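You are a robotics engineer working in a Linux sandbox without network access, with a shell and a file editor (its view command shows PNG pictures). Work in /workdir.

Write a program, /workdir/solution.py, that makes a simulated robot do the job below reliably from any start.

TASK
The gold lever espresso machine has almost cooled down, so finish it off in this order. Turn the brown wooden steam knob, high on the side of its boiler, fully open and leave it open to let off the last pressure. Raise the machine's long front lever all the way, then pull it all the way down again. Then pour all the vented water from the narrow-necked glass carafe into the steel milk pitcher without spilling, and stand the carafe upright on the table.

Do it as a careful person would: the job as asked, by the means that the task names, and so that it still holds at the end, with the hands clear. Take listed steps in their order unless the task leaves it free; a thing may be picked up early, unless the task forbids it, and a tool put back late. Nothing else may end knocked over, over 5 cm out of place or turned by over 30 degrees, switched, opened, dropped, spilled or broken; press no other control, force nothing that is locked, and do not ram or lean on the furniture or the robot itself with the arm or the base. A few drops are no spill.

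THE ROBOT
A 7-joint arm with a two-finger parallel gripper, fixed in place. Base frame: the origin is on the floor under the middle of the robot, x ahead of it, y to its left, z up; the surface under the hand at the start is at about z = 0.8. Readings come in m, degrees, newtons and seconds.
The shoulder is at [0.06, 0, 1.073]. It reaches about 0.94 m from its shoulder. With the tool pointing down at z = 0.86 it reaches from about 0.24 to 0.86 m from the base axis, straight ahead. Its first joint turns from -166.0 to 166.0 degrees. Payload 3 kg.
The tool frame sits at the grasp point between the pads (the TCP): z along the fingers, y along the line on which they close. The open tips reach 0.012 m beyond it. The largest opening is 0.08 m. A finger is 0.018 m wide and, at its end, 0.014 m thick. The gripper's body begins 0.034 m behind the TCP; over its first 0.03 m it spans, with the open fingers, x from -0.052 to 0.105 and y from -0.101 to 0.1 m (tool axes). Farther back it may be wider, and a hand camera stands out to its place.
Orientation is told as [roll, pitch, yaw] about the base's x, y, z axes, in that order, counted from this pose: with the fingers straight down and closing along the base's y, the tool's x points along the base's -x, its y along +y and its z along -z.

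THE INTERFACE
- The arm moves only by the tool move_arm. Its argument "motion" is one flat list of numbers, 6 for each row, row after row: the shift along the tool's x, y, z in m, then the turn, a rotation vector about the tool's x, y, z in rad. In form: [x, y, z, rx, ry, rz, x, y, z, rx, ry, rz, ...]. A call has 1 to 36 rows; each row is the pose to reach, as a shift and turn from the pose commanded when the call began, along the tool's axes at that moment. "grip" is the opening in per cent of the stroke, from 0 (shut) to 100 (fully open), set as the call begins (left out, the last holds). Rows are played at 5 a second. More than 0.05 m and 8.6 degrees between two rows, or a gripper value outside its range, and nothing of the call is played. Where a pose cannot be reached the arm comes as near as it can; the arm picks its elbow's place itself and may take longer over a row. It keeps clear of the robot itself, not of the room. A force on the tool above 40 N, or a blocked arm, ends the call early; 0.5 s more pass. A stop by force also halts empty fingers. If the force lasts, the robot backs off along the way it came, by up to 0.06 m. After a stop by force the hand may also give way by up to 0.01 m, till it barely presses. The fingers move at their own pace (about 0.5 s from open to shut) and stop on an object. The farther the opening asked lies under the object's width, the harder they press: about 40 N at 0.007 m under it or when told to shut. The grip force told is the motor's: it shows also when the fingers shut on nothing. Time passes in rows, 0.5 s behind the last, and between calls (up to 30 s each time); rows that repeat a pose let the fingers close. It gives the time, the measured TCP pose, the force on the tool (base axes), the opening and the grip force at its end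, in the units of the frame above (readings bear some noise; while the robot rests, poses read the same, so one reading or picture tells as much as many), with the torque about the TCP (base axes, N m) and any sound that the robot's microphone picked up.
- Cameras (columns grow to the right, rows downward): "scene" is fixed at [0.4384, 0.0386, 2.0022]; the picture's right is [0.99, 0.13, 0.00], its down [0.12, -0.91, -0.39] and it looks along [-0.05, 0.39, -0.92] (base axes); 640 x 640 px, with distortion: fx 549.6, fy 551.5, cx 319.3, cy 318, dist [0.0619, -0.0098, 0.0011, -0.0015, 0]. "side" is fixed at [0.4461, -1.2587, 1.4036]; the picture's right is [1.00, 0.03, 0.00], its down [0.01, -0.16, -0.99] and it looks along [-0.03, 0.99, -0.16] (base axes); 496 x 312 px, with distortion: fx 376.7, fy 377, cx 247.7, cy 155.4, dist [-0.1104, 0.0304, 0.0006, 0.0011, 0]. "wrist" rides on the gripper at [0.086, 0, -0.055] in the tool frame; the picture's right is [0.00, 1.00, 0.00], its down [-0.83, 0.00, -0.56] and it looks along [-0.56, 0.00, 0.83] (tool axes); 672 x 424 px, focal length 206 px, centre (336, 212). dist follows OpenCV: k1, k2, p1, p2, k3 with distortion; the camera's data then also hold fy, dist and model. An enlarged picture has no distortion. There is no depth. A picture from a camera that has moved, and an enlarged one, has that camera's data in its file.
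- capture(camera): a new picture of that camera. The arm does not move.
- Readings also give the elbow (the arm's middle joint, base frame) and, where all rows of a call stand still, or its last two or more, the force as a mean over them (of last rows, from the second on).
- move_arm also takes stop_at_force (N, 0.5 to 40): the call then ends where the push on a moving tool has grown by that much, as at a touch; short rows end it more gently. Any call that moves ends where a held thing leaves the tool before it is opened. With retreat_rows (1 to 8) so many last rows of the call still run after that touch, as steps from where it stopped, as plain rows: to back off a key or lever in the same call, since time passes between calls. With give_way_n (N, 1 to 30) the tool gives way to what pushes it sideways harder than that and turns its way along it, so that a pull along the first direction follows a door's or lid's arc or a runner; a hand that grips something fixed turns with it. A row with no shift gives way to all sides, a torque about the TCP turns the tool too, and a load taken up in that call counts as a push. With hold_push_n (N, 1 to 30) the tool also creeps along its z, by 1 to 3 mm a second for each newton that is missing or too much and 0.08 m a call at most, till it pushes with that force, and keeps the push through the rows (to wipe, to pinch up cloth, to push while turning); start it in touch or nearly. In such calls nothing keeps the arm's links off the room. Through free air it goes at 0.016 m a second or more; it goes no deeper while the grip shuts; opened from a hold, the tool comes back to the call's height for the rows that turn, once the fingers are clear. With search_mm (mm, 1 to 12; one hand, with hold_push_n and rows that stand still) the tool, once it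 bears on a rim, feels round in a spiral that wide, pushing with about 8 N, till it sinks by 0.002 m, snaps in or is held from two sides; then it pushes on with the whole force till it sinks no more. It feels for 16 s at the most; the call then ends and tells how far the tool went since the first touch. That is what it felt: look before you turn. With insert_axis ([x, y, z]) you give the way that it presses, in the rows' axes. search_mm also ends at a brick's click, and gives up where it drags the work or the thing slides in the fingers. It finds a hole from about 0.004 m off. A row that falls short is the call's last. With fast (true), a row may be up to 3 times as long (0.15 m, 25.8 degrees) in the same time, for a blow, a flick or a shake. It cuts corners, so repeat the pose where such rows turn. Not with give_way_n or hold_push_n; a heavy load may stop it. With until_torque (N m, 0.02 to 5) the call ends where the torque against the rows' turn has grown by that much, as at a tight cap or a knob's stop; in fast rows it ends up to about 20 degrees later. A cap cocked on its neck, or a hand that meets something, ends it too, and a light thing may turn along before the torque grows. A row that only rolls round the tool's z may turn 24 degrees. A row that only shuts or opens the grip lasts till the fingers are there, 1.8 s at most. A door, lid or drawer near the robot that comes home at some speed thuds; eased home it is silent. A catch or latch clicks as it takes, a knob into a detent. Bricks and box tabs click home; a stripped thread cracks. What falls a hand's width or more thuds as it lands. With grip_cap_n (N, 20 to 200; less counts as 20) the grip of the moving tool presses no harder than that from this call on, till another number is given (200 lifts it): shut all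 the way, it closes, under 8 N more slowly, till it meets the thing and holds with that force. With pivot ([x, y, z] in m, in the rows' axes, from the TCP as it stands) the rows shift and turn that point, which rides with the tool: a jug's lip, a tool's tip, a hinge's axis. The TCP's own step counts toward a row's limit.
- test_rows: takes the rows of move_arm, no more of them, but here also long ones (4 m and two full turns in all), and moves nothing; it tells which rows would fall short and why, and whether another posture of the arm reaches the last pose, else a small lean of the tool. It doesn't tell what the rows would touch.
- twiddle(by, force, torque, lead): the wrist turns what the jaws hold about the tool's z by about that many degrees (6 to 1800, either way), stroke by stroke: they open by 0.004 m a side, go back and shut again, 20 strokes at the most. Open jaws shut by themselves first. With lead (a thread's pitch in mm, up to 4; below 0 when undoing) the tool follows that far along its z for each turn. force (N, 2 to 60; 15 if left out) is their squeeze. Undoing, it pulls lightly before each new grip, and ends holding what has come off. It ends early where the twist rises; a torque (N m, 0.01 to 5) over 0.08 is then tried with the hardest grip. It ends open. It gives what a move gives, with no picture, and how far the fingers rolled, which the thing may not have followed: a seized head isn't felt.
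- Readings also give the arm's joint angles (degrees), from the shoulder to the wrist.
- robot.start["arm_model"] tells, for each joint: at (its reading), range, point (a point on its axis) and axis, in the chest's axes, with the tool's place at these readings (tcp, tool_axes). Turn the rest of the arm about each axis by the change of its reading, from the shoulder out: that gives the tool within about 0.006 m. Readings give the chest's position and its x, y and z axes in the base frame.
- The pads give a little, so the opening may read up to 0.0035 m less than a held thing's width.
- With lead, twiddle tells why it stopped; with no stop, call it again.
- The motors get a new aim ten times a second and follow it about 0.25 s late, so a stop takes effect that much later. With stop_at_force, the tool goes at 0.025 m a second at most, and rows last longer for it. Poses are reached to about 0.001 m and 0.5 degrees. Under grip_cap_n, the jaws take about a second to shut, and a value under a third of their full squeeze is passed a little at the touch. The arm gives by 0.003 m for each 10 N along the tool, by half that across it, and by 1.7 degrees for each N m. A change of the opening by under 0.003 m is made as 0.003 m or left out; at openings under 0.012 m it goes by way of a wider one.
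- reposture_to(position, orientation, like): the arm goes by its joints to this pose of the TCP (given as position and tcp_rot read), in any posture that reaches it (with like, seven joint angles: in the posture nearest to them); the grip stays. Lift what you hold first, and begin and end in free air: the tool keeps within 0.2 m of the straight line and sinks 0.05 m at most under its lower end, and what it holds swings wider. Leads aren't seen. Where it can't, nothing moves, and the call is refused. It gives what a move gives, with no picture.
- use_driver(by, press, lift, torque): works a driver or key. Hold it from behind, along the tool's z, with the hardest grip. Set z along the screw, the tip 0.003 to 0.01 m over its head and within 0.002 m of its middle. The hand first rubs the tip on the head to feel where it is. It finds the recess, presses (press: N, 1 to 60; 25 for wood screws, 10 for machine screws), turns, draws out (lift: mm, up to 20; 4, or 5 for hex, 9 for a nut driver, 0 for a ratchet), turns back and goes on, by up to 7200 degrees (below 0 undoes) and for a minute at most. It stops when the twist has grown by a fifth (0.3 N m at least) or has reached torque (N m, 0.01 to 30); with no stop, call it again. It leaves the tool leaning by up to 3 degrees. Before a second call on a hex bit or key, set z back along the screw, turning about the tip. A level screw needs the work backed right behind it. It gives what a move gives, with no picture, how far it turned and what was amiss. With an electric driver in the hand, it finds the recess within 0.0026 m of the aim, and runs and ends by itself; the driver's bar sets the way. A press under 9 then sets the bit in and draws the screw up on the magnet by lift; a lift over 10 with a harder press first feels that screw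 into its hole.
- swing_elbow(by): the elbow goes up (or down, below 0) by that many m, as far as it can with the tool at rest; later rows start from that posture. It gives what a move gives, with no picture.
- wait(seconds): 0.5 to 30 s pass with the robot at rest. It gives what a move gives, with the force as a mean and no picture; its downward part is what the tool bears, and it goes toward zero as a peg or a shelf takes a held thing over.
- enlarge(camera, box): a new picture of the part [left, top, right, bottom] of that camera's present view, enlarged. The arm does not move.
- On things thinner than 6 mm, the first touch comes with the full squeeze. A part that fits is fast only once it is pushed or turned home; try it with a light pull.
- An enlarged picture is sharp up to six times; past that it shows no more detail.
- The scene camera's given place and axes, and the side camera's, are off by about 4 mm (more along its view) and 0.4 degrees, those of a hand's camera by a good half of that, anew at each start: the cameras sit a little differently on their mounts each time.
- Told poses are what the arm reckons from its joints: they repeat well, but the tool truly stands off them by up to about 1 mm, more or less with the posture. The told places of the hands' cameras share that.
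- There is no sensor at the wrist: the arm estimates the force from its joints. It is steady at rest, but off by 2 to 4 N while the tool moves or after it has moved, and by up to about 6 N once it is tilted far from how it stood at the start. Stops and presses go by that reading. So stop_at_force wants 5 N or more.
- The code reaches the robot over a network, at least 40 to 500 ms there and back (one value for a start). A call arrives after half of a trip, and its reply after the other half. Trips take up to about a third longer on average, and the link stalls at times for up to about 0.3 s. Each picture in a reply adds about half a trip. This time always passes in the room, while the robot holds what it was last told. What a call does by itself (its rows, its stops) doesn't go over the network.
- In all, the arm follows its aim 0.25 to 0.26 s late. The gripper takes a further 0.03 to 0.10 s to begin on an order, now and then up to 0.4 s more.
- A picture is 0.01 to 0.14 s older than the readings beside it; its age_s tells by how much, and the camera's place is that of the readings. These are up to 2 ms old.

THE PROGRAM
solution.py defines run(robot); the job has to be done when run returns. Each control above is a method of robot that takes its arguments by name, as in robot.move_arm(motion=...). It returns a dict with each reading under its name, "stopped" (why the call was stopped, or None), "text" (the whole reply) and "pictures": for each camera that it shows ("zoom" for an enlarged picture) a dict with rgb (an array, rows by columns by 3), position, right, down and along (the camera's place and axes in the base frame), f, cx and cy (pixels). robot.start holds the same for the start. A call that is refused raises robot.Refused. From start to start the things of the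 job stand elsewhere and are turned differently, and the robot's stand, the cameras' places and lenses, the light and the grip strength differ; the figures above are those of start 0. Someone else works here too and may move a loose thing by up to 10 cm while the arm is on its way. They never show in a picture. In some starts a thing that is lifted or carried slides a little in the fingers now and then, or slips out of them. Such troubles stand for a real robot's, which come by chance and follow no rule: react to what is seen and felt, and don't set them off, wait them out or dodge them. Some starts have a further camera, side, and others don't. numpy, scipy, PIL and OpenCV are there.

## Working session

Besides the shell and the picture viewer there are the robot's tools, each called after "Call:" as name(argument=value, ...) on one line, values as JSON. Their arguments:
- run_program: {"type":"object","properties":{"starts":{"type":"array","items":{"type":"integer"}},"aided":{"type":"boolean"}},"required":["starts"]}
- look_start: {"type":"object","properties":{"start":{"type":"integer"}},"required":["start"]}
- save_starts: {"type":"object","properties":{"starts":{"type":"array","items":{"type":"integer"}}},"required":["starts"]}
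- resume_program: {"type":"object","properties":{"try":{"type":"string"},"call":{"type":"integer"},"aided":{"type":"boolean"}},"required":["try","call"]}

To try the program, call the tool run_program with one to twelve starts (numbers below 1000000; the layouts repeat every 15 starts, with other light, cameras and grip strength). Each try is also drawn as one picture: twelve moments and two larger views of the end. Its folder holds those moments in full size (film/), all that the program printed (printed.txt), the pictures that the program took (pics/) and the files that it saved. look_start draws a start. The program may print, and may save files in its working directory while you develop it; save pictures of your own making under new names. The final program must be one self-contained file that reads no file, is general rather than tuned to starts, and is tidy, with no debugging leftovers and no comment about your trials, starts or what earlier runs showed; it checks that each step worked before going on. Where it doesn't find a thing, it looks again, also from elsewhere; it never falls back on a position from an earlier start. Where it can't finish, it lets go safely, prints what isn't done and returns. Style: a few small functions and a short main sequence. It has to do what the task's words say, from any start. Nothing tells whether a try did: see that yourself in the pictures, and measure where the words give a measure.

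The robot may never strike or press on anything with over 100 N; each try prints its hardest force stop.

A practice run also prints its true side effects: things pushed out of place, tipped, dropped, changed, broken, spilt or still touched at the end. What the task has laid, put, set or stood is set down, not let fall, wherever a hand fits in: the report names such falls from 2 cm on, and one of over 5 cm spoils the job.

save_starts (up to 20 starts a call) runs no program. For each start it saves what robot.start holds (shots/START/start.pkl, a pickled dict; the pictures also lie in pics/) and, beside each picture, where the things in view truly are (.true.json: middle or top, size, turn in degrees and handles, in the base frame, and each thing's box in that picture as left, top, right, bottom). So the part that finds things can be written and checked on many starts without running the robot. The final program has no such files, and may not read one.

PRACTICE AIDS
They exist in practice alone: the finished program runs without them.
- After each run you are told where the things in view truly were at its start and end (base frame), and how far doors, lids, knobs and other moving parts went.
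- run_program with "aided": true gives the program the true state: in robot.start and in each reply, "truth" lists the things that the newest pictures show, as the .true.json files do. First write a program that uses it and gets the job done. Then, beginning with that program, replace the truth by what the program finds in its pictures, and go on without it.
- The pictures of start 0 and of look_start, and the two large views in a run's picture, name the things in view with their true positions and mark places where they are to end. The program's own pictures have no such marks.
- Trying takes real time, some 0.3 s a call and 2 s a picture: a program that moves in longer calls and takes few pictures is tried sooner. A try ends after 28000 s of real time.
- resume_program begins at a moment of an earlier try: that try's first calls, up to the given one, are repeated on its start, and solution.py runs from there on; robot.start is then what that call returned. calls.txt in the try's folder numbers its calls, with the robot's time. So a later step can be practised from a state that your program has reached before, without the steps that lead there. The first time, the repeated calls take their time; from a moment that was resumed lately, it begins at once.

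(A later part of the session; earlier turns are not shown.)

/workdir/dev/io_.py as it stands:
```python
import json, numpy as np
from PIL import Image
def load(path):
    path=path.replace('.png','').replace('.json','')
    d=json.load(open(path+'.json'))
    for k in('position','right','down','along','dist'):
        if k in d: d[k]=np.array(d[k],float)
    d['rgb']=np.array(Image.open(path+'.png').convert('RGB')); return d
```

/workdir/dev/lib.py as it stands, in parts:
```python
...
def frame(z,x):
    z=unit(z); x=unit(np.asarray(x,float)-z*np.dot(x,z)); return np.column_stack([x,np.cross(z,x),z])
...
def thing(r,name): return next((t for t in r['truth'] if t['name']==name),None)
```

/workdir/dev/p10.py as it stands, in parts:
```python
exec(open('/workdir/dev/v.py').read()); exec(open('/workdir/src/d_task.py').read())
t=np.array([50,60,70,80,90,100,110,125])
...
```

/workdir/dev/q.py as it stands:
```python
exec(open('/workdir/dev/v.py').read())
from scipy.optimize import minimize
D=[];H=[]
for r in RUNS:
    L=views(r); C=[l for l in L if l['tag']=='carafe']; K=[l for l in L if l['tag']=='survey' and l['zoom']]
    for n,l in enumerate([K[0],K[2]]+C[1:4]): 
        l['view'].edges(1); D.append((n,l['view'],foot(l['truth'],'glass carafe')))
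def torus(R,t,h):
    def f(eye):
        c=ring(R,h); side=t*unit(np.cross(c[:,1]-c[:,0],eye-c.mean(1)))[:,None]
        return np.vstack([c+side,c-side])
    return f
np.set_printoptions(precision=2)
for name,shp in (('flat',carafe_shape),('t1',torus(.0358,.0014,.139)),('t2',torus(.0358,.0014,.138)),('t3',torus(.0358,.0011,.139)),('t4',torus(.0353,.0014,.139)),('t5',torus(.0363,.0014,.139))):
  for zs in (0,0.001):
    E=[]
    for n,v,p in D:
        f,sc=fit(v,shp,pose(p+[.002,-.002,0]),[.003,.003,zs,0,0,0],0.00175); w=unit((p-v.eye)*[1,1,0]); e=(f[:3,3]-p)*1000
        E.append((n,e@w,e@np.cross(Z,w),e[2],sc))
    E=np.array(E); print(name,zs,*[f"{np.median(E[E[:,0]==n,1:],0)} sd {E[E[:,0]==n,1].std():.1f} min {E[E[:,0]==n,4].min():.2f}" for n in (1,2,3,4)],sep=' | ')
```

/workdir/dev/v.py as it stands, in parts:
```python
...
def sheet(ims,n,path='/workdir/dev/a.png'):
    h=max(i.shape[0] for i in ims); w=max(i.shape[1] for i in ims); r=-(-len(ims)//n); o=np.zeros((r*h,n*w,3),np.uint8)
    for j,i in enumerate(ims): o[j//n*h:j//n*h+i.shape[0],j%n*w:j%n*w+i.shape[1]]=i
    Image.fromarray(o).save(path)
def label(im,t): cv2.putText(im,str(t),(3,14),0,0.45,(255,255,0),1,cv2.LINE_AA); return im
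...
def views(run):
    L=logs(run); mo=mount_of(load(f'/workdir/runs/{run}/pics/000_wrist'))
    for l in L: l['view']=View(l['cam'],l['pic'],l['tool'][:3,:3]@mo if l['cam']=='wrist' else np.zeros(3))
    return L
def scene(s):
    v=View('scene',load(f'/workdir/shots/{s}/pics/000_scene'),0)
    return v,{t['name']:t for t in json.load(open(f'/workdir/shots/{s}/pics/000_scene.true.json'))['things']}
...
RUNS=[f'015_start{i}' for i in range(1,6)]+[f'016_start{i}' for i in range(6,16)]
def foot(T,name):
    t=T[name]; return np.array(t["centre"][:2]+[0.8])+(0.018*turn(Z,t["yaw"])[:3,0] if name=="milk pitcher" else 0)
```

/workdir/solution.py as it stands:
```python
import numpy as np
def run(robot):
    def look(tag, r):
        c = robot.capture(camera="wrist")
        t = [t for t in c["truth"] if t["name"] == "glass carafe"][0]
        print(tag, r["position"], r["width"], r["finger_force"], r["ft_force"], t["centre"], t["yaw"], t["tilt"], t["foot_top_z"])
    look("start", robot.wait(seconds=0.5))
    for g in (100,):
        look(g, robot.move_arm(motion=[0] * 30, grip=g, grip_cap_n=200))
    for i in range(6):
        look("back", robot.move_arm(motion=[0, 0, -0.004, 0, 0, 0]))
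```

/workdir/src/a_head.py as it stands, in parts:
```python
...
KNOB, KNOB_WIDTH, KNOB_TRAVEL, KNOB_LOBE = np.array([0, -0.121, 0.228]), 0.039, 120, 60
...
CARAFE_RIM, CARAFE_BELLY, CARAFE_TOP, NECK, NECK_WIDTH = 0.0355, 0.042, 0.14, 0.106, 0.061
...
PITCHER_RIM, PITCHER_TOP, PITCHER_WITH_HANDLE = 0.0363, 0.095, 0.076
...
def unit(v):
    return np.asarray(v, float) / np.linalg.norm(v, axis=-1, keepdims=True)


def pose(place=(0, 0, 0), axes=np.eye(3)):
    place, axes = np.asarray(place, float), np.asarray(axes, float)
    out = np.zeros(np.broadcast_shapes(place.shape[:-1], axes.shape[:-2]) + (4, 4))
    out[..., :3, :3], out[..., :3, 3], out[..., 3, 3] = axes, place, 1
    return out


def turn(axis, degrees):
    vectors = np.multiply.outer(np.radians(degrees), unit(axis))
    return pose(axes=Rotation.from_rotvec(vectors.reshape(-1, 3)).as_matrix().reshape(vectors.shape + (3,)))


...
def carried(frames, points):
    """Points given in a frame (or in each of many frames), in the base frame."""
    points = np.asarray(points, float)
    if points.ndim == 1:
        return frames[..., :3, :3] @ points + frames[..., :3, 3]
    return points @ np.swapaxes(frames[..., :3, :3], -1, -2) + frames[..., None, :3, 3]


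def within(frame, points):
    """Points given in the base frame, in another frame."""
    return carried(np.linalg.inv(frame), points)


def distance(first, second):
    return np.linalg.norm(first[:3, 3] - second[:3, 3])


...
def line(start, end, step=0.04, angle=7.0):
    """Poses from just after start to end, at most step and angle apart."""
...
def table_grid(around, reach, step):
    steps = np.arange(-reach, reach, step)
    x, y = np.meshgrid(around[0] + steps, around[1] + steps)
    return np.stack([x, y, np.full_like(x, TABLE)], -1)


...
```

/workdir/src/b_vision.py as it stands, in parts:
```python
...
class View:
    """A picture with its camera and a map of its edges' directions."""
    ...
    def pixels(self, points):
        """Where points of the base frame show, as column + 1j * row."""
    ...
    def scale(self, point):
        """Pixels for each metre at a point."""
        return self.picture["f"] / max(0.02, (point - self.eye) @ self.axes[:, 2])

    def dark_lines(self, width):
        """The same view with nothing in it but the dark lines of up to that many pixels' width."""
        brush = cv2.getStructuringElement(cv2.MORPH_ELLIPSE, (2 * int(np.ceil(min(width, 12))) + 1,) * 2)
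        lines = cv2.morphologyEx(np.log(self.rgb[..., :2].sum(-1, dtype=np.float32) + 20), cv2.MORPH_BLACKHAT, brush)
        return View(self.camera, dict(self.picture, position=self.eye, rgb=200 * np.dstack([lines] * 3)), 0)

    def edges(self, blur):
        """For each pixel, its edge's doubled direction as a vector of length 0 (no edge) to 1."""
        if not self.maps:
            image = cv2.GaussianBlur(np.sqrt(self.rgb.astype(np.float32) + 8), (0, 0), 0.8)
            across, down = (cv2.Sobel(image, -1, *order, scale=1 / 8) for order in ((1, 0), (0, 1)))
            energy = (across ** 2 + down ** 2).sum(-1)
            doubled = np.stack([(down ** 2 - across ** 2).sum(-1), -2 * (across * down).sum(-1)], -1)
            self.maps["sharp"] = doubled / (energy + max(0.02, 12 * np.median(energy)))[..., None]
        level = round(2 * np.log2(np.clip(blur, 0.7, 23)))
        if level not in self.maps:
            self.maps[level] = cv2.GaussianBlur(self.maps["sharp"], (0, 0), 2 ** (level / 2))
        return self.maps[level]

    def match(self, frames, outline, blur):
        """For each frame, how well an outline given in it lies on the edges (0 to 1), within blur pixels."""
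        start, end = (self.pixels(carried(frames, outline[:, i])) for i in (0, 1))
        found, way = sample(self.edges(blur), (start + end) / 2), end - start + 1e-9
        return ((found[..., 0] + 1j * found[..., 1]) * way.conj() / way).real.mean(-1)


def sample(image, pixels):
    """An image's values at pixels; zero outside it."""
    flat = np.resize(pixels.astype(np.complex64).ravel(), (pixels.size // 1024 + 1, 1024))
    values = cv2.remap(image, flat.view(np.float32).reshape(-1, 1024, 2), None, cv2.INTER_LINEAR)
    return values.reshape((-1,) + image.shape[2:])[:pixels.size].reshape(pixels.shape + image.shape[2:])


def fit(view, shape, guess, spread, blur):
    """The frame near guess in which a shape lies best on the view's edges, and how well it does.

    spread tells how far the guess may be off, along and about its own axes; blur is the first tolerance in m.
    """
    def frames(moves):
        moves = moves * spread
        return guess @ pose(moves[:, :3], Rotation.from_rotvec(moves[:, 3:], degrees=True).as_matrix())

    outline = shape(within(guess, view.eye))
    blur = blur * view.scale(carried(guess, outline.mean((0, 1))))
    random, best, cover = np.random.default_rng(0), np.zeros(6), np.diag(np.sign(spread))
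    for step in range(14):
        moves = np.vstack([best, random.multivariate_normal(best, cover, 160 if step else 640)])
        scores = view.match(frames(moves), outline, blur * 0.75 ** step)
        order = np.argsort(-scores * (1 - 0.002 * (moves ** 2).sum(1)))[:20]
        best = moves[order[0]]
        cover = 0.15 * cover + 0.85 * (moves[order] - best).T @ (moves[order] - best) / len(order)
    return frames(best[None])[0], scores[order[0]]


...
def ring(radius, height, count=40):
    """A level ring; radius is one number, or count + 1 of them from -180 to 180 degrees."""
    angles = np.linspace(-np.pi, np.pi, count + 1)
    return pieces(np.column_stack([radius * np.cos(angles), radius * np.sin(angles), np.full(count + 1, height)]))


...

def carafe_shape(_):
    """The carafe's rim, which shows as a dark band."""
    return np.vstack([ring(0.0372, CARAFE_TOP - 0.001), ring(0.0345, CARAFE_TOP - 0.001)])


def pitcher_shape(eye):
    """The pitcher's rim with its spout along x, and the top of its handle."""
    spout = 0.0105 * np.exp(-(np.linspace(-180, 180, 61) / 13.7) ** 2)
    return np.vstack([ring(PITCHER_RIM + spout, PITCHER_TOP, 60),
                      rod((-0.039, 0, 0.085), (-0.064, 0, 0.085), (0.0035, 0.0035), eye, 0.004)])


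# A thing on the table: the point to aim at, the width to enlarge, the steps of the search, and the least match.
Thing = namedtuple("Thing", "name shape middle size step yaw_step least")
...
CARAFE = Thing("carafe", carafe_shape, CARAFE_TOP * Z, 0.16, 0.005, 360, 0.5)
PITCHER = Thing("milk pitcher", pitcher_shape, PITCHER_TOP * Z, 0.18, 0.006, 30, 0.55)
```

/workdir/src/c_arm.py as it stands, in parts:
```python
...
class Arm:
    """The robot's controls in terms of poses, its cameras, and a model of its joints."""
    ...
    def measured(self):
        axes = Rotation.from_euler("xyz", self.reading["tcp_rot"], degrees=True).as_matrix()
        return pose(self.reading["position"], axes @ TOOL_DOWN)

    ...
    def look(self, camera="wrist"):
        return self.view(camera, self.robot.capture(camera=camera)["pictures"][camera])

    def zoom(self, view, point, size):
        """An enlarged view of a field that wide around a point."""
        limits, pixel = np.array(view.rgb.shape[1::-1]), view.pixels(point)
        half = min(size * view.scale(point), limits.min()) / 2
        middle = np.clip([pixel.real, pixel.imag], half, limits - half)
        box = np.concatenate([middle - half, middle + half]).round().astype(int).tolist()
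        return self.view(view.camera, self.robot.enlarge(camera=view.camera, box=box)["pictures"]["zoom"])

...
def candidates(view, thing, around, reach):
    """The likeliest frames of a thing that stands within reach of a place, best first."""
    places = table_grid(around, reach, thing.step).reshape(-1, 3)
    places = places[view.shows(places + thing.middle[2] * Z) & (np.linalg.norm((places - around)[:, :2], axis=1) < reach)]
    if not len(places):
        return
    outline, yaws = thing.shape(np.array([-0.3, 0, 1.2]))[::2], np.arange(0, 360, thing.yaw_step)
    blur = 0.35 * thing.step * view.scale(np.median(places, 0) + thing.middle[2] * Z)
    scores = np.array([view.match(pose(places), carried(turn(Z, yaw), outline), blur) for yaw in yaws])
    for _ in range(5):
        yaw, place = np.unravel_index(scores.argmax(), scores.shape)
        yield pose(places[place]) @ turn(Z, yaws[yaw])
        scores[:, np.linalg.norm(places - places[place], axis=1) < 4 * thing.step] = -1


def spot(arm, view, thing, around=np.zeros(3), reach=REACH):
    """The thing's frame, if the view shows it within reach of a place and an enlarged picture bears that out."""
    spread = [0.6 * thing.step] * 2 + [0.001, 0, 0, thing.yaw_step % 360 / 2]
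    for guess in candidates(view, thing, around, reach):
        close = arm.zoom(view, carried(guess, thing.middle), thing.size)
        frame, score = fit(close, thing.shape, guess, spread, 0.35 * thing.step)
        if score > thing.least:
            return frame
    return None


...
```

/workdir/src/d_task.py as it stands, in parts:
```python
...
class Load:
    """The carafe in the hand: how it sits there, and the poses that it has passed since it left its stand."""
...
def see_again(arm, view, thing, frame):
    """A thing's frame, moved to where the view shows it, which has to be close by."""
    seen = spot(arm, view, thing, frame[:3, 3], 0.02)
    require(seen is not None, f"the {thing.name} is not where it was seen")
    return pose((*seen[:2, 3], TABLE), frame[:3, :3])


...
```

```bash
cd /workdir && python - <<'E'
s=open('dev/q.py').read()
i=s.index('for name,shp')
s=s[:i]+'''for R,t,h in [(R,t,h) for R in (.0347,.035) for t in (.0012,.0016) for h in (.1385,.1395)]:
    E=[]
    for n,v,p in D:
        f,sc=fit(v,torus(R,t,h),pose(p+[.002,-.002,0]),[.003,.003,0,0,0,0],0.00175); w=unit((p-v.eye)*[1,1,0]); e=(f[:3,3]-p)*1000
        E.append((n,e@w,e@np.cross(Z,w),e[2],sc))
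    E=np.array(E); print(R,t,h,*[f"{np.median(E[E[:,0]==n,1]):.1f} sd {E[E[:,0]==n,1].std():.1f} sc {np.median(E[E[:,0]==n,4]):.2f} min {E[E[:,0]==n,4].min():.2f}" for n in (1,2,3,4)],sep=' | ')
'''
open('dev/q.py','w').write(s)
E
python dev/q.py
```

```text
0.0347 | 0.0012 | 0.1385 | 0.7 sd 1.5 sc 0.76 min 0.00 | 0.3 sd 0.8 sc 0.74 min 0.61 | 2.2 sd 1.1 sc 0.55 min 0.45 | -0.1 sd 0.7 sc 0.51 min 0.37
0.0347 | 0.0012 | 0.1395 | 0.3 sd 1.4 sc 0.75 min 0.00 | -0.2 sd 0.8 sc 0.74 min 0.61 | 0.4 sd 1.2 sc 0.56 min 0.45 | -0.2 sd 0.7 sc 0.55 min 0.40
0.0347 | 0.0016 | 0.1385 | 0.5 sd 1.5 sc 0.77 min 0.00 | 0.1 sd 0.8 sc 0.73 min 0.59 | 2.1 sd 1.2 sc 0.52 min 0.42 | -0.0 sd 0.7 sc 0.52 min 0.40
0.0347 | 0.0016 | 0.1395 | 0.3 sd 1.5 sc 0.76 min 0.00 | -0.4 sd 0.8 sc 0.73 min 0.59 | 0.4 sd 1.2 sc 0.54 min 0.42 | -0.4 sd 0.7 sc 0.54 min 0.43
0.035 | 0.0012 | 0.1385 | 0.7 sd 1.5 sc 0.71 min 0.00 | 0.5 sd 0.8 sc 0.74 min 0.61 | 2.4 sd 1.1 sc 0.56 min 0.45 | 0.3 sd 0.7 sc 0.52 min 0.38
0.035 | 0.0012 | 0.1395 | 0.2 sd 1.4 sc 0.69 min 0.00 | 0.0 sd 0.8 sc 0.74 min 0.60 | 0.7 sd 1.1 sc 0.57 min 0.45 | 0.1 sd 0.7 sc 0.56 min 0.40
0.035 | 0.0016 | 0.1385 | 0.6 sd 1.5 sc 0.71 min 0.00 | 0.4 sd 0.8 sc 0.73 min 0.59 | 2.5 sd 1.2 sc 0.52 min 0.42 | 0.3 sd 0.7 sc 0.55 min 0.41
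0.035 | 0.0016 | 0.1395 | 0.4 sd 1.4 sc 0.67 min 0.00 | -0.1 sd 0.8 sc 0.72 min 0.58 | 0.6 sd 1.1 sc 0.55 min 0.42 | -0.0 sd 0.7 sc 0.53 min 0.44
```

```bash
cd /workdir && python - <<'E'
s=open('/workdir/src/b_vision.py').read()
i=s.index('def carafe_shape'); j=s.index('def pitcher_shape')
s=s[:i]+'''def carafe_shape(eye):
    """Both sides of the carafe's rounded rim, which shows as a dark line."""
    rim = ring(0.0347, CARAFE_TOP - 0.0005)
    aside = 0.0013 * unit(np.cross(rim[:, 1] - rim[:, 0], eye - rim.mean(1)))[:, None]
    return np.vstack([rim + aside, rim - aside])


'''+s[j:]
open('/workdir/src/b_vision.py','w').write(s)
s=open('/workdir/src/c_arm.py').read()
s=s.replace("[0.001, 0, 0, thing.yaw_step % 360 / 2]","[0, 0, 0, thing.yaw_step % 360 / 2]")
s=s.replace('''    blur = 0.35 * thing.step * view.scale(np.median(places, 0) + thing.middle[2] * Z)
    scores = np.array([view.match(pose(places), carried(turn(Z, yaw), outline), blur) for yaw in yaws])
    for _ in range(5):''','''    scale = view.scale(np.median(places, 0) + thing.middle[2] * Z)
    view = view.dark_lines(0.003 * scale) if thing is CARAFE else view
    scores = np.array([view.match(pose(places), carried(turn(Z, yaw), outline), 0.35 * thing.step * scale)
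                       for yaw in yaws])
    for _ in range(6):''')
open('/workdir/src/c_arm.py','w').write(s)
E
cat > dev/q.py <<'E'
exec(open('/workdir/dev/v.py').read())
np.set_printoptions(precision=2)
def best(v,th,p,dark):
    if dark: v=v.dark_lines(0.003*v.scale(p))
    # put the shape where the other vessel's rim shows
    q=v.eye+(p-v.eye)*(TABLE+th.middle[2]-v.eye[2])/(p[2]-v.eye[2]); q[2]=TABLE
    return max(fit(v,th.shape,pose(q)@turn(Z,y),[.003,.003,0,0,0,th.yaw_step%360/2],.002)[1] for y in range(0,360,max(45,th.yaw_step)))
R=[];A=[];P=[]
for r in RUNS:
    L=views(r); K=[l for l in L if l['tag']=='survey' and l['zoom']]; T=K[0]['truth']
    c=foot(T,'glass carafe')+CARAFE_TOP*Z; p=foot(T,'milk pitcher')+PITCHER_TOP*Z
    for i in (0,2):
        a,b=K[i]['view'],K[i+1]['view']
        R.append([best(a,CARAFE,c,0),best(b,CARAFE,p,0),best(a,CARAFE,c,1),best(b,CARAFE,p,1),best(b,PITCHER,p,0),best(a,PITCHER,c,0)])
    C=[l for l in L if l['tag']=='carafe']; A.append([best(l['view'],CARAFE,c,1) for l in C[1:3]])
    H=[l for l in L if l['tag']=='hold'][3:9]; f=pose(foot(T,'milk pitcher'))@turn(Z,T['milk pitcher']['yaw'])
    o=[fit(l['view'],pitcher_shape,f@pose((.002,-.002,0))@turn(Z,10),[.0036,.0036,0,0,0,15],.002) for l in H]
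    P.append([x[1] for x in o]+[1000*distance(x[0],f) for x in o])
for n,x in zip(('carafe','decoy','carafe dark','decoy dark','pitcher','decoy'),np.array(R).T): print(n,np.sort(x))
print(np.sort(A,0).T); print(np.array(P))
E
python dev/q.py
```

```text
carafe [0.   0.5  0.51 0.51 0.52 0.57 0.58 0.62 0.65 0.7  0.7  0.71 0.73 0.75 0.75 0.75 0.75 0.76 0.76 0.76 0.8  0.8  0.8  0.81 0.81 0.81 0.82 0.82 0.82 0.83]
decoy [0.14 0.2  0.25 0.27 0.3  0.34 0.34 0.34 0.34 0.35 0.35 0.36 0.36 0.37 0.37 0.37 0.38 0.38 0.38 0.39 0.39 0.39 0.39 0.39 0.39 0.39 0.4  0.41 0.41 0.44]
carafe dark [0.   0.42 0.42 0.45 0.46 0.46 0.51 0.52 0.56 0.57 0.57 0.58 0.6  0.62 0.66 0.67 0.67 0.69 0.69 0.71 0.72 0.73 0.73 0.73 0.75 0.76 0.77 0.77 0.77 0.78]
decoy dark [0.06 0.11 0.13 0.13 0.14 0.14 0.14 0.14 0.15 0.15 0.15 0.15 0.16 0.17 0.18 0.18 0.18 0.18 0.18 0.19 0.19 0.19 0.19 0.19 0.21 0.21 0.22 0.22 0.23 0.24]
pitcher [0.26 0.47 0.55 0.62 0.67 0.71 0.73 0.74 0.75 0.78 0.78 0.79 0.79 0.8  0.8  0.81 0.81 0.82 0.83 0.83 0.83 0.84 0.84 0.84 0.84 0.85 0.85 0.85 0.86 0.87]
decoy [0.12 0.44 0.47 0.47 0.47 0.48 0.52 0.52 0.53 0.56 0.57 0.57 0.58 0.58 0.59 0.6  0.6  0.61 0.61 0.62 0.62 0.63 0.63 0.63 0.64 0.65 0.65 0.66 0.66 0.68]
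[[0.53 0.54 0.56 0.59 0.59 0.61 0.61 0.63 0.63 0.64 0.64 0.67 0.68 0.69 0.74]
 [0.41 0.43 0.43 0.46 0.47 0.48 0.49 0.5  0.5  0.53 0.54 0.61 0.61 0.73 0.74]]
[[0.77 0.76 0.73 0.73 0.68 0.66 0.86 0.92 0.53 0.71 0.72 1.13]
 [0.74 0.73 0.7  0.63 0.58 0.55 2.04 1.95 2.2  2.33 2.08 1.85]
 [0.77 0.82 0.83 0.82 0.78 0.7  1.18 1.68 1.45 1.17 1.1  1.16]
 [0.68 0.62 0.59 0.66 0.62 0.55 2.56 2.07 2.18 1.99 2.52 2.29]
 [0.75 0.74 0.72 0.71 0.65 0.58 1.35 1.88 1.59 1.64 1.86 1.7 ]
 [0.7  0.75 0.73 0.7  0.77 0.73 0.31 0.2  0.5  0.08 0.25 0.34]
 [0.81 0.82 0.8  0.8  0.75 0.7  1.04 1.42 0.49 1.87 1.28 1.38]
 [0.68 0.65 0.55 0.52 0.48 0.45 1.2  0.86 0.67 0.3  0.54 0.61]
 [0.77 0.83 0.79 0.76 0.78 0.66 1.77 2.34 2.46 1.65 2.59 2.04]
 [0.68 0.7  0.71 0.69 0.73 0.68 1.56 1.51 1.33 0.64 1.82 1.4 ]
 [0.71 0.75 0.76 0.65 0.56 0.54 0.37 0.83 0.5  1.19 1.02 1.29]
 [0.75 0.7  0.69 0.63 0.57 0.53 2.09 1.65 1.09 1.05 0.88 1.19]
 [0.8  0.73 0.69 0.64 0.59 0.56 1.18 1.   1.18 0.87 0.81 0.7 ]
 [0.66 0.73 0.74 0.65 0.56 0.53 0.62 0.58 0.41 0.52 0.61 0.7 ]
 [0.81 0.78 0.76 0.71 0.68 0.6  0.42 0.79 0.08 1.23 0.55 1.4 ]]
```

```bash
cd /workdir && cat > dev/q.py <<'E'
exec(open('/workdir/dev/v.py').read())
np.set_printoptions(precision=2)
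def brush(w): return cv2.getStructuringElement(cv2.MORPH_ELLIPSE, (2 * int(np.ceil(min(w, 12))) + 1,) * 2)
def closed(rgb,w): return cv2.morphologyEx(rgb,cv2.MORPH_CLOSE,brush(w))
def sat(rgb,w):
    c=cv2.GaussianBlur(rgb.astype(np.float32),(0,0),0.7)+8
    return np.dstack([255*np.clip(c[...,2]/c[...,0],0,1)]*3)
def satopen(rgb,w):
    return cv2.morphologyEx(sat(rgb,w),cv2.MORPH_OPEN,brush(w*0.7))
def filt(v,f,p): return View(v.camera,dict(v.picture,position=v.eye,rgb=f(v.rgb,0.003*v.scale(p))),0)
def best(v,th,p):
    q=v.eye+(p-v.eye)*(TABLE+th.middle[2]-v.eye[2])/(p[2]-v.eye[2]); q[2]=TABLE
    return max(fit(v,th.shape,pose(q)@turn(Z,y),[.003,.003,0,0,0,th.yaw_step%360/2],.002)[1] for y in range(0,360,max(45,th.yaw_step)))
LL=[views(r) for r in RUNS]
for L in LL: L[:]=[l for l in L if (l['tag']=='survey' and l['zoom']) or l['tag']=='hold']
for F in (closed,satopen):
  R=[];P=[]
  for L in LL:
    K=[l for l in L if l['tag']=='survey' and l['zoom']]; T=K[0]['truth']
    c=foot(T,'glass carafe')+CARAFE_TOP*Z; p=foot(T,'milk pitcher')+PITCHER_TOP*Z
    for i in (0,2):
        a,b=K[i]['view'],K[i+1]['view']
        R.append([best(filt(b,F,p),PITCHER,p),best(filt(a,F,c),PITCHER,c)])
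    H=[l for l in L if l['tag']=='hold'][3:7]; f=pose(foot(T,'milk pitcher'))@turn(Z,T['milk pitcher']['yaw'])
    o=[fit(filt(l['view'],F,p),pitcher_shape,f@pose((.002,-.002,0))@turn(Z,10),[.0036,.0036,0,0,0,15],.002) for l in H]
    P.append([x[1] for x in o]+[1000*distance(x[0],f) for x in o])
  print(F.__name__)
  for n,x in zip(('pitcher','decoy'),np.array(R).T): print(n,np.sort(x))
  P=np.array(P); print(P.min(0),np.median(P,0),P.max(0))
  R=[]
  for s in range(0,75,2):
    v,T=scene(s); true=foot(T,'milk pitcher')
    d=[np.linalg.norm(f[:3,3]-true) for f in candidates(filt(v,F,true),PITCHER,np.zeros(3),REACH)]
    R.append(int(np.argmin(d)) if min(d)<0.03 else 6)
  print(np.bincount(R,minlength=7))
E
python dev/q.py
```

```text
closed
pitcher [0.31 0.49 0.59 0.66 0.71 0.72 0.76 0.81 0.82 0.82 0.83 0.83 0.85 0.85 0.88 0.88 0.88 0.89 0.89 0.89 0.89 0.89 0.9  0.9  0.9  0.9  0.91 0.92 0.92 0.92]
decoy [0.13 0.23 0.23 0.24 0.26 0.29 0.31 0.33 0.33 0.36 0.37 0.39 0.4  0.4  0.41 0.41 0.41 0.41 0.41 0.42 0.43 0.43 0.44 0.45 0.48 0.5  0.5  0.5  0.53 0.54]
[0.7  0.64 0.6  0.55 0.25 0.39 0.1  0.14] [0.77 0.79 0.79 0.74 1.2  0.82 0.65 1.04] [0.83 0.85 0.85 0.83 2.25 2.09 1.92 1.99]
[24  8  5  1  0  0  0]
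satopen
pitcher [0.31 0.45 0.62 0.69 0.7  0.75 0.76 0.78 0.8  0.81 0.82 0.84 0.86 0.86 0.87 0.87 0.89 0.9  0.91 0.91 0.92 0.92 0.92 0.93 0.93 0.93 0.93 0.94 0.95 0.95]
decoy [0.12 0.27 0.28 0.3  0.31 0.32 0.32 0.32 0.33 0.33 0.34 0.34 0.34 0.34 0.35 0.35 0.35 0.37 0.37 0.37 0.38 0.38 0.41 0.41 0.43 0.43 0.43 0.46 0.47 0.48]
[0.76 0.75 0.65 0.61 0.42 0.6  0.29 0.37] [0.88 0.88 0.85 0.78 1.5  1.09 1.1  1.08] [0.91 0.92 0.94 0.9  2.53 2.31 1.95 2.26]
[34  4  0  0  0  0  0]
```

```bash
cd /workdir && python - <<'E'
s=open('/workdir/src/b_vision.py').read()
i=s.index('    def dark_lines'); j=s.index('    def edges(')
s=s[:i]+'''    def sifted(self, sift, point):
        """The same view with its picture passed through a sift, which is told how wide a thin line is at point."""
        width = 2 * int(np.ceil(min(0.0025 * self.scale(point), 12))) + 1
        rgb = sift(self.rgb, cv2.getStructuringElement(cv2.MORPH_ELLIPSE, (width, width)))
        return View(self.camera, dict(self.picture, position=self.eye, rgb=rgb), 0)

'''+s[j:]
s=s.replace('''def fit(view, shape''','''def everything(rgb, _):
    return rgb


def dark_lines(rgb, brush):
    brightness = np.log(rgb[..., :2].sum(-1, dtype=np.float32) + 20)
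    return np.dstack([200 * cv2.morphologyEx(brightness, cv2.MORPH_BLACKHAT, brush)] * 3)


def grey_patches(rgb, brush):
    red, _, blue = cv2.split(cv2.GaussianBlur(rgb.astype(np.float32), (0, 0), 0.7) + 8)
    return np.dstack([255 * cv2.morphologyEx(np.minimum(blue / red, 1), cv2.MORPH_OPEN, brush)] * 3)


def fit(view, shape''')
i=s.index('# A thing on the table')
s=s[:i]+'''# A thing on the table: its shape, the sift that brings it out, the point and width to enlarge,
# the steps of the search for it, and the least match that counts.
Thing = namedtuple("Thing", "name shape sift middle size step yaw_step least")
MACHINE = Thing("espresso machine", machine_shape, everything, (-0.17, 0, 0.15), 0.6, 0.02, 6, 0.33)
CARAFE = Thing("carafe", carafe_shape, dark_lines, CARAFE_TOP * Z, 0.16, 0.005, 360, 0.35)
PITCHER = Thing("milk pitcher", pitcher_shape, grey_patches, PITCHER_TOP * Z, 0.18, 0.006, 30, 0.6)


'''
open('/workdir/src/b_vision.py','w').write(s)
s=open('/workdir/src/c_arm.py').read()
s=s.replace('''    scale = view.scale(np.median(places, 0) + thing.middle[2] * Z)
    view = view.dark_lines(0.003 * scale) if thing is CARAFE else view
    scores = np.array([view.match(pose(places), carried(turn(Z, yaw), outline), 0.35 * thing.step * scale)
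                       for yaw in yaws])
    for _ in range(6):''','''    middle = np.median(places, 0) + thing.middle[2] * Z
    view, blur = view.sifted(thing.sift, middle), 0.35 * thing.step * view.scale(middle)
    scores = np.array([view.match(pose(places), carried(turn(Z, yaw), outline), blur) for yaw in yaws])
    for _ in range(4):''')
s=s.replace('''        close = arm.zoom(view, carried(guess, thing.middle), thing.size)
''','''        middle = carried(guess, thing.middle)
        close = arm.zoom(view, middle, thing.size).sifted(thing.sift, middle)
''')
open('/workdir/src/c_arm.py','w').write(s)
s=open('/workdir/src/d_task.py').read()
s=s.replace("seen = spot(arm, view, thing, frame[:3, 3], 0.02)","seen = spot(arm, view, thing._replace(least=0.8 * thing.least), frame[:3, 3], 0.02)")
open('/workdir/src/d_task.py','w').write(s)
E
cat > dev/log.py <<'E'


# ---- development logging
import pickle, time, traceback, inspect
np.set_printoptions(precision=1, suppress=True, linewidth=200)
OUT, KEEP, KNOWN = [], {}, {}
def say(*a): OUT.append(" ".join(str(x) for x in a))
def caller(n=2): return inspect.stack()[n].function
class Spy:
    def __init__(self, robot): self.r, self.start, self.Refused, self.n = robot, robot.start, robot.Refused, 0
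    def __getattr__(self, name):
        def call(**k):
            r = getattr(self.r, name)(**k); self.n += 1
            for t in r.get("truth", []): KNOWN[t["name"]] = t
            if r.get("stopped"): say("STOP", self.n, r["stopped"], r.get("ft_force"))
            if "ft_force" in r: KEEP.setdefault("calls", []).append((self.n, [f.function for f in inspect.stack()[1:5]], r["ft_force"], r["width"], r["finger_force"], r["position"]))
            return r
        return call
def true_foot(name):
    t = KNOWN[name]
    return np.array(t["centre"][:2] + [0.8]) + (0.018 * turn(Z, t["yaw"])[:3, 0] if name == "milk pitcher" else 0)
_fit = fit
def fit(view, shape, guess, spread, blur):
    f, sc = _fit(view, shape, guess, spread, blur); who = caller(); err = ""
    try:
        if shape is carafe_shape: err = 1000 * (f[:3, 3] - true_foot("glass carafe"))[:2]
        if shape is pitcher_shape: err = 1000 * (f[:3, 3] - true_foot("milk pitcher"))[:2]
        if shape is machine_shape: err = 1000 * (carried(f, KNOB) - KNOWN["steam knob"]["centre"])
    except KeyError: pass
    if who != "<listcomp>" and shape is not knob_shape: say("fit", who, shape.__name__, view.camera, f"{sc:.2f}", err)
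    return f, sc
_see_knob = see_knob
def see_knob(arm, knob, spread):
    k, a = _see_knob(arm, knob, spread); say("knob", f"{a:.1f}", KNOWN.get("steam knob", {}).get("now")); return k, a
_see_lever = see_lever
def see_lever(arm, m):
    a = _see_lever(arm, m); say("lever", a, KNOWN.get("brew lever", {}).get("now")); return a
_feel = Arm.feel
def feel(self, poses):
    n = len(KEEP["calls"]); r = _feel(self, poses); way = unit((poses[-1] - poses[0])[:3, 3])
    say("feel", r, np.array([-way @ c[2] for c in KEEP["calls"][n:]]))
    if KNOWN: self.look(); say("   lever", KNOWN.get("brew lever", {}).get("now"), "carafe z", KNOWN.get("glass carafe", {}).get("foot_top_z"))
    return r
Arm.feel = feel
_check = Load.check
def check(self):
    v = _check(self); t = KNOWN.get("glass carafe"); tool = self.arm.measured()
    OUT[-1] += f" hold {1000 * within(self.hold, 0.0705 * Z)} {np.degrees(np.arccos((tool @ np.linalg.inv(self.hold))[2, 2])):.0f} w {self.arm.reading['width']}"
    if t: OUT[-1] += f" true {1000 * within(tool, t['centre'])} {t['tilt']}"
    return v
Load.check = check
_plan_pour = plan_pour
def plan_pour(*a):
    r = _plan_pour(*a); say("plan", r); return r
_clutter_map = clutter_map
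def clutter_map(views, carafe):
    m = _clutter_map(views, carafe); KEEP["clutter"] = (m.astype(np.float16), carafe, [(v.camera, dict(v.picture, position=v.eye, rgb=cv2.imencode(".png", v.rgb)[1])) for v in views]); return m
_require = require
def require(holds, trouble):
    if not holds: say("TROUBLE", trouble, [f.function for f in inspect.stack()[1:5]]); print(OUT[-1])
    _require(holds, trouble)
_run = run
def run(robot):
    t = time.process_time()
    try:
        _run(Spy(robot))
    finally:
        say("cpu", round(time.process_time() - t))
        open("log.txt", "w").write("\n".join(OUT) + "\n"); pickle.dump(KEEP, open("keep.pkl", "wb"))
E
cat > build.sh <<'E'
cd /workdir; cat src/a_head.py src/b_vision.py src/c_arm.py src/d_task.py "$@" > solution.py; python -m pyflakes solution.py 2>/dev/null; python -c "import ast;ast.parse(open('solution.py').read())"
E
sh build.sh dev/log.py; wc -l solution.py
```

```text
989 solution.py
```

Call:
run_program(starts=[16,19], aided=true)

```text
start 16: the program ran to its end; ended at 304 s after 238 calls; force stops 0; side effects: none; picture: runs/019_start16/film.png
truly, at the start (base frame, m): steam knob middle [0.636, 0.707, 1.028], turned to 0.0 degrees (shut 0.0, open 120.0); brew lever middle [0.337, 0.578, 1.048], turned to -0.0 degrees (shut 0.0, open 62.0); glass carafe middle [0.348, 0.091, 0.871], turned 16.0 degrees; milk pitcher middle [0.587, 0.492, 0.847], turned -56.0 degrees; wooden table top [0.812, 0.176, 0.8], turned -45.0 degrees
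truly, at the end (base frame, m): steam knob middle [0.637, 0.708, 1.028], turned to 120.0 degrees (shut 0.0, open 120.0); brew lever middle [0.338, 0.577, 1.048], turned to -0.0 degrees (shut 0.0, open 62.0); glass carafe middle [0.346, 0.091, 0.871], turned 16.0 degrees; milk pitcher middle [0.587, 0.492, 0.847], turned -56.0 degrees; wooden table top [0.812, 0.176, 0.8], turned -45.0 degrees; basket box lid middle [0.562, 0.154, 0.864], turned to -0.0 degrees (shut 0.0, open 150.0); basket box middle [0.562, 0.158, 0.832], turned 177.0 degrees
truly, parts that move: steam knob turns from 0 (shut) to 120 (open) degrees: 0 at the start, 0 to 120 on the way, 120 at the end; brew lever turns from 0 (shut) to 62 (open) degrees: -0 at the start, -0 to 62 on the way, -0 at the end; piston rod slides from 0 (shut) to 36 (open) mm: -0 at the start, -0 to 33.5 on the way, -0 at the end; gauge needle turns from 0 (shut) to 270 (open) degrees: 7.5 at the start, 7.5 to 7.5 on the way, 7.5 at the end; steam wand turns from 0 (shut) to 55 (open) degrees: -0 at the start, -0 to -0 on the way, -0 at the end; boiler switch turns from 0 (shut) to 50 (open) degrees: -0 at the start, -0 to -0 on the way, -0 at the end; dial turns from 0 (shut) to 355 (open) degrees: 0 at the start, 0 to 0 on the way, 0 at the end; basket box lid turns from 0 (shut) to 150 (open) degrees: -0 at the start, -0 to -0 on the way, -0 at the end

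start 19: the program ran to its end; ended at 347 s after 194 calls; force stops 0; side effects: none; picture: runs/019_start19/film.png
truly, at the start (base frame, m): steam knob middle [0.95, 0.05, 1.028], turned to 0.0 degrees (shut 0.0, open 120.0); brew lever middle [0.647, 0.17, 1.048], turned to -0.0 degrees (shut 0.0, open 62.0); glass carafe middle [0.431, -0.152, 0.871], turned 87.0 degrees; milk pitcher middle [0.602, 0.024, 0.847], turned -168.0 degrees; wooden table top [0.699, -0.45, 0.8], turned -90.0 degrees
truly, at the end (base frame, m): steam knob middle [0.951, 0.05, 1.028], turned to 120.0 degrees (shut 0.0, open 120.0); brew lever middle [0.647, 0.169, 1.048], turned to -0.0 degrees (shut 0.0, open 62.0); glass carafe middle [0.432, -0.154, 0.871], turned 90.0 degrees; milk pitcher middle [0.602, 0.024, 0.847], turned -168.0 degrees; wooden table top [0.699, -0.45, 0.8], turned -90.0 degrees; basket box lid middle [0.501, -0.289, 0.864], turned to -0.0 degrees (shut 0.0, open 150.0); basket box middle [0.504, -0.286, 0.832], turned 132.0 degrees; espresso cup middle [0.435, -0.04, 0.828], turned 180.0 degrees
truly, parts that move: steam knob turns from 0 (shut) to 120 (open) degrees: 0 at the start, 0 to 120 on the way, 120 at the end; brew lever turns from 0 (shut) to 62 (open) degrees: -0 at the start, -0 to 62 on the way, -0 at the end; piston rod slides from 0 (shut) to 36 (open) mm: -0 at the start, -0 to 33.5 on the way, -0 at the end; gauge needle turns from 0 (shut) to 270 (open) degrees: 7.5 at the start, 7.5 to 7.5 on the way, 7.5 at the end; steam wand turns from 0 (shut) to 55 (open) degrees: -0 at the start, -0 to -0 on the way, -0 at the end; boiler switch turns from 0 (shut) to 50 (open) degrees: -0 at the start, -0 to -0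 on the way, -0 at the end; dial turns from 0 (shut) to 355 (open) degrees: 0 at the start, 0 to 0 on the way, 0 at the end; basket box lid turns from 0 (shut) to 150 (open) degrees: -0 at the start, -0 to -0 on the way, -0 at the end
```

```bash
cd /workdir && cat runs/019_start16/log.txt; echo; grep -v "^knob\|fit check" runs/019_start19/log.txt; wc -l src/*; cat > dev/cl.py <<'E'
exec(open('/workdir/dev/v.py').read())
ims=[]
for r in sys.argv[1:]:
    m,c,vs=pickle.load(open(f'/workdir/runs/{r}/keep.pkl','rb'))['clutter']
    vs=[View(cam,dict(p,rgb=cv2.imdecode(p['rgb'],1)),0) for cam,p in vs]
    m=clutter_map(vs,c)
    cells=table_grid((0,0),REACH,CELL)+0.045*Z; ci=np.round((c[:2,3]+REACH)/CELL).astype(int)
    sl=(slice(max(0,ci[1]-100),ci[1]+100),slice(max(0,ci[0]-100),ci[0]+100))
    for v in vs if len(sys.argv)<4 else vs[2:3]:
        im=cv2.resize(sample(v.rgb,v.pixels(cells))[sl],None,fx=2,fy=2); k=cv2.resize((m[sl]==0).astype(np.uint8),None,fx=2,fy=2,interpolation=0)
        cv2.drawContours(im,cv2.findContours(k,cv2.RETR_LIST,1)[0],-1,(0,255,0),1); ims.append(label(im[::-1].copy(),r))
sheet(ims,4)
E
python dev/cl.py 019_start16 019_start19
```

```text
fit calibrate finger_shape wrist 0.57 
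fit spot machine_shape scene 0.41 [5.8 4.6 0. ]
fit spot machine_shape wrist 0.53 [ 1.5 -1.6  0. ]
fit open_knob machine_shape wrist 0.58 [ 2.2 -3.2  0.7]
knob -0.2 0.0
knob 0.1 0.0
knob 5.9 5.7
knob 17.0 16.6
knob 23.0 23.3
knob 33.7 33.4
knob -19.0 40.7
knob -8.9 51.0
knob -0.8 59.1
knob 10.1 69.7
knob 17.1 77.1
knob 27.6 87.7
knob 35.4 95.4
knob -13.4 106.3
knob -6.4 113.3
knob 0.3 120.0
knob -0.0 120.0
knob 0.1 120.0
fit reach_lever <lambda> wrist 0.57 
feel True [ 6.3  6.2  6.2  3.2  6.5  5.6  6.4  3.6  6.9  7.4  7.8 12.3]
   lever 62.0 carafe z [0.8, 0.941]
feel True [ 5.1  4.5  5.2  5.   5.2  5.   4.9  5.2  5.8  8.9 11. ]
   lever -0.0 carafe z [0.8, 0.941]
lever 1.5 -0.0
fit spot pitcher_shape scene 0.90 [4.4 2.5]
fit spot pitcher_shape wrist 0.95 [ 0.4 -3.5]
fit spot carafe_shape scene 0.37 [ 0.9 -0.2]
fit spot carafe_shape wrist 0.60 [ 0.3 -1.4]
plan (np.int64(2), np.int64(-15), 75)
fit spot carafe_shape wrist 0.58 [ 0.1 -0.5]
fit spot carafe_shape wrist 0.47 [ 0.6 -0.7]
fit spot carafe_shape wrist 0.39 [-1.1  0.8]
fit check <lambda> wrist 0.61  hold [-34.5   0.6   1. ] 0 w 0.0598 true [-35.1   1.    1.1] 0
fit check <lambda> wrist 0.60  hold [-34.9   0.8  -0.9] 1 w 0.0598 true [-35.7   0.9   0.3] 0
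fit check <lambda> wrist 0.68  hold [-34.5   0.8   0.1] 1 w 0.0598 true [-35.1   1.1   0.7] 1
plan (np.int64(0), np.int64(-15), 75)
fit check <lambda> wrist 0.66  hold [-35.    0.7   1.1] 1 w 0.0598 true [-34.6  -0.6   1.6] 0
fit check <lambda> wrist 0.64  hold [-35.3   1.3   1.3] 50 w 0.0598 true [-34.7   1.4   1.6] 50
fit spot pitcher_shape wrist 0.89 [ 0.5 -2.5]
fit check <lambda> wrist 0.66  hold [-35.4   0.9   1.9] 58 w 0.0598 true [-35.3   1.3   1.2] 58
fit spot pitcher_shape wrist 0.90 [ 0.3 -2.6]
fit check <lambda> wrist 0.67  hold [-35.5   0.8   1.6] 66 w 0.0598 true [-35.    0.7   2.1] 66
fit spot pitcher_shape wrist 0.89 [-0.2 -2.5]
fit check <lambda> wrist 0.72  hold [-35.2   0.7   1.1] 74 w 0.0598 true [-34.6   1.2   2.1] 74
fit spot pitcher_shape wrist 0.77 [ 0.1 -2.7]
fit check <lambda> wrist 0.75  hold [-35.6   0.8  -0.1] 82 w 0.0598 true [-36.2   1.3   2. ] 82
fit check <lambda> wrist 0.69  hold [-35.1   0.3  -0.1] 90 w 0.0598 true [-36.    1.    1.2] 90
fit check <lambda> wrist 0.61  hold [-35.4   0.5  -2.3] 98 w 0.0595 true [-35.6   1.3   1.3] 98
fit check <lambda> wrist 0.58  hold [-35.2   0.5   1.2] 106 w 0.0595 true [-35.8   1.    1.4] 107
fit check <lambda> wrist 0.53  hold [-35.4   0.6   0.3] 116 w 0.0595 true [-36.4   0.8   1.5] 116
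fit check <lambda> wrist 0.53  hold [-35.3   0.3   0.8] 125 w 0.0595 true [-35.9   0.9   1.5] 125
fit check <lambda> wrist 0.60  hold [-34.8   1.1   0.9] 0 w 0.0595 true [-35.1   1.1   0.5] 0
feel True [-2.  -2.2 -2.3 -2.2 -1.4  3.3  7.4]
   lever -0.0 carafe z [0.8, 0.941]
fit spot carafe_shape wrist 0.37 [-1.2  1. ]
cpu 16

fit calibrate finger_shape wrist 0.64 
fit spot machine_shape scene 0.48 [3.9 3.6 0. ]
fit spot machine_shape wrist 0.52 [ 0.9 -1.2  0. ]
fit open_knob machine_shape wrist 0.56 [-0.7  0.4  3.4]
fit reach_lever <lambda> wrist 0.55 
feel True [ 5.4  4.8  6.1  6.1  5.   4.9  4.8  4.3  4.7  5.9  9.9 13.8]
   lever 62.0 carafe z [0.8, 0.941]
feel True [2.8 2.8 3.  1.5 2.6 1.7 2.  1.8 3.4 6.4 9.2]
   lever -0.0 carafe z [0.8, 0.941]
lever 1.5 -0.0
fit spot pitcher_shape scene 0.92 [1.2 1.1]
fit spot pitcher_shape wrist 0.92 [-0.3 -1.3]
fit spot carafe_shape scene 0.61 [1.1 0.8]
fit spot carafe_shape wrist 0.68 [-1.3 -0.5]
plan (np.int64(0), np.int64(0), 75)
fit spot carafe_shape wrist 0.56 [-1.3  0.3]
fit spot carafe_shape wrist 0.42 [-1.5 -0.1]
fit spot carafe_shape wrist 0.42 [-1.2  1.2]
plan (np.int64(0), np.int64(0), 75)
fit spot pitcher_shape wrist 0.64 [-1.1  0.1]
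fit spot pitcher_shape wrist 0.62 [-0.5 -0.4]
fit spot pitcher_shape wrist 0.64 [-0.6 -0.4]
fit spot pitcher_shape wrist 0.62 [ 0.4 -0.2]
feel True [ 0.4 -0.8 -0.2 -0.3 -0.1  3.1  6.4]
   lever -0.0 carafe z [0.8, 0.942]
fit spot carafe_shape wrist 0.42 [-1.   1.2]
cpu 13
  136 src/a_head.py
  176 src/b_vision.py
  298 src/c_arm.py
  310 src/d_task.py
  920 total
```

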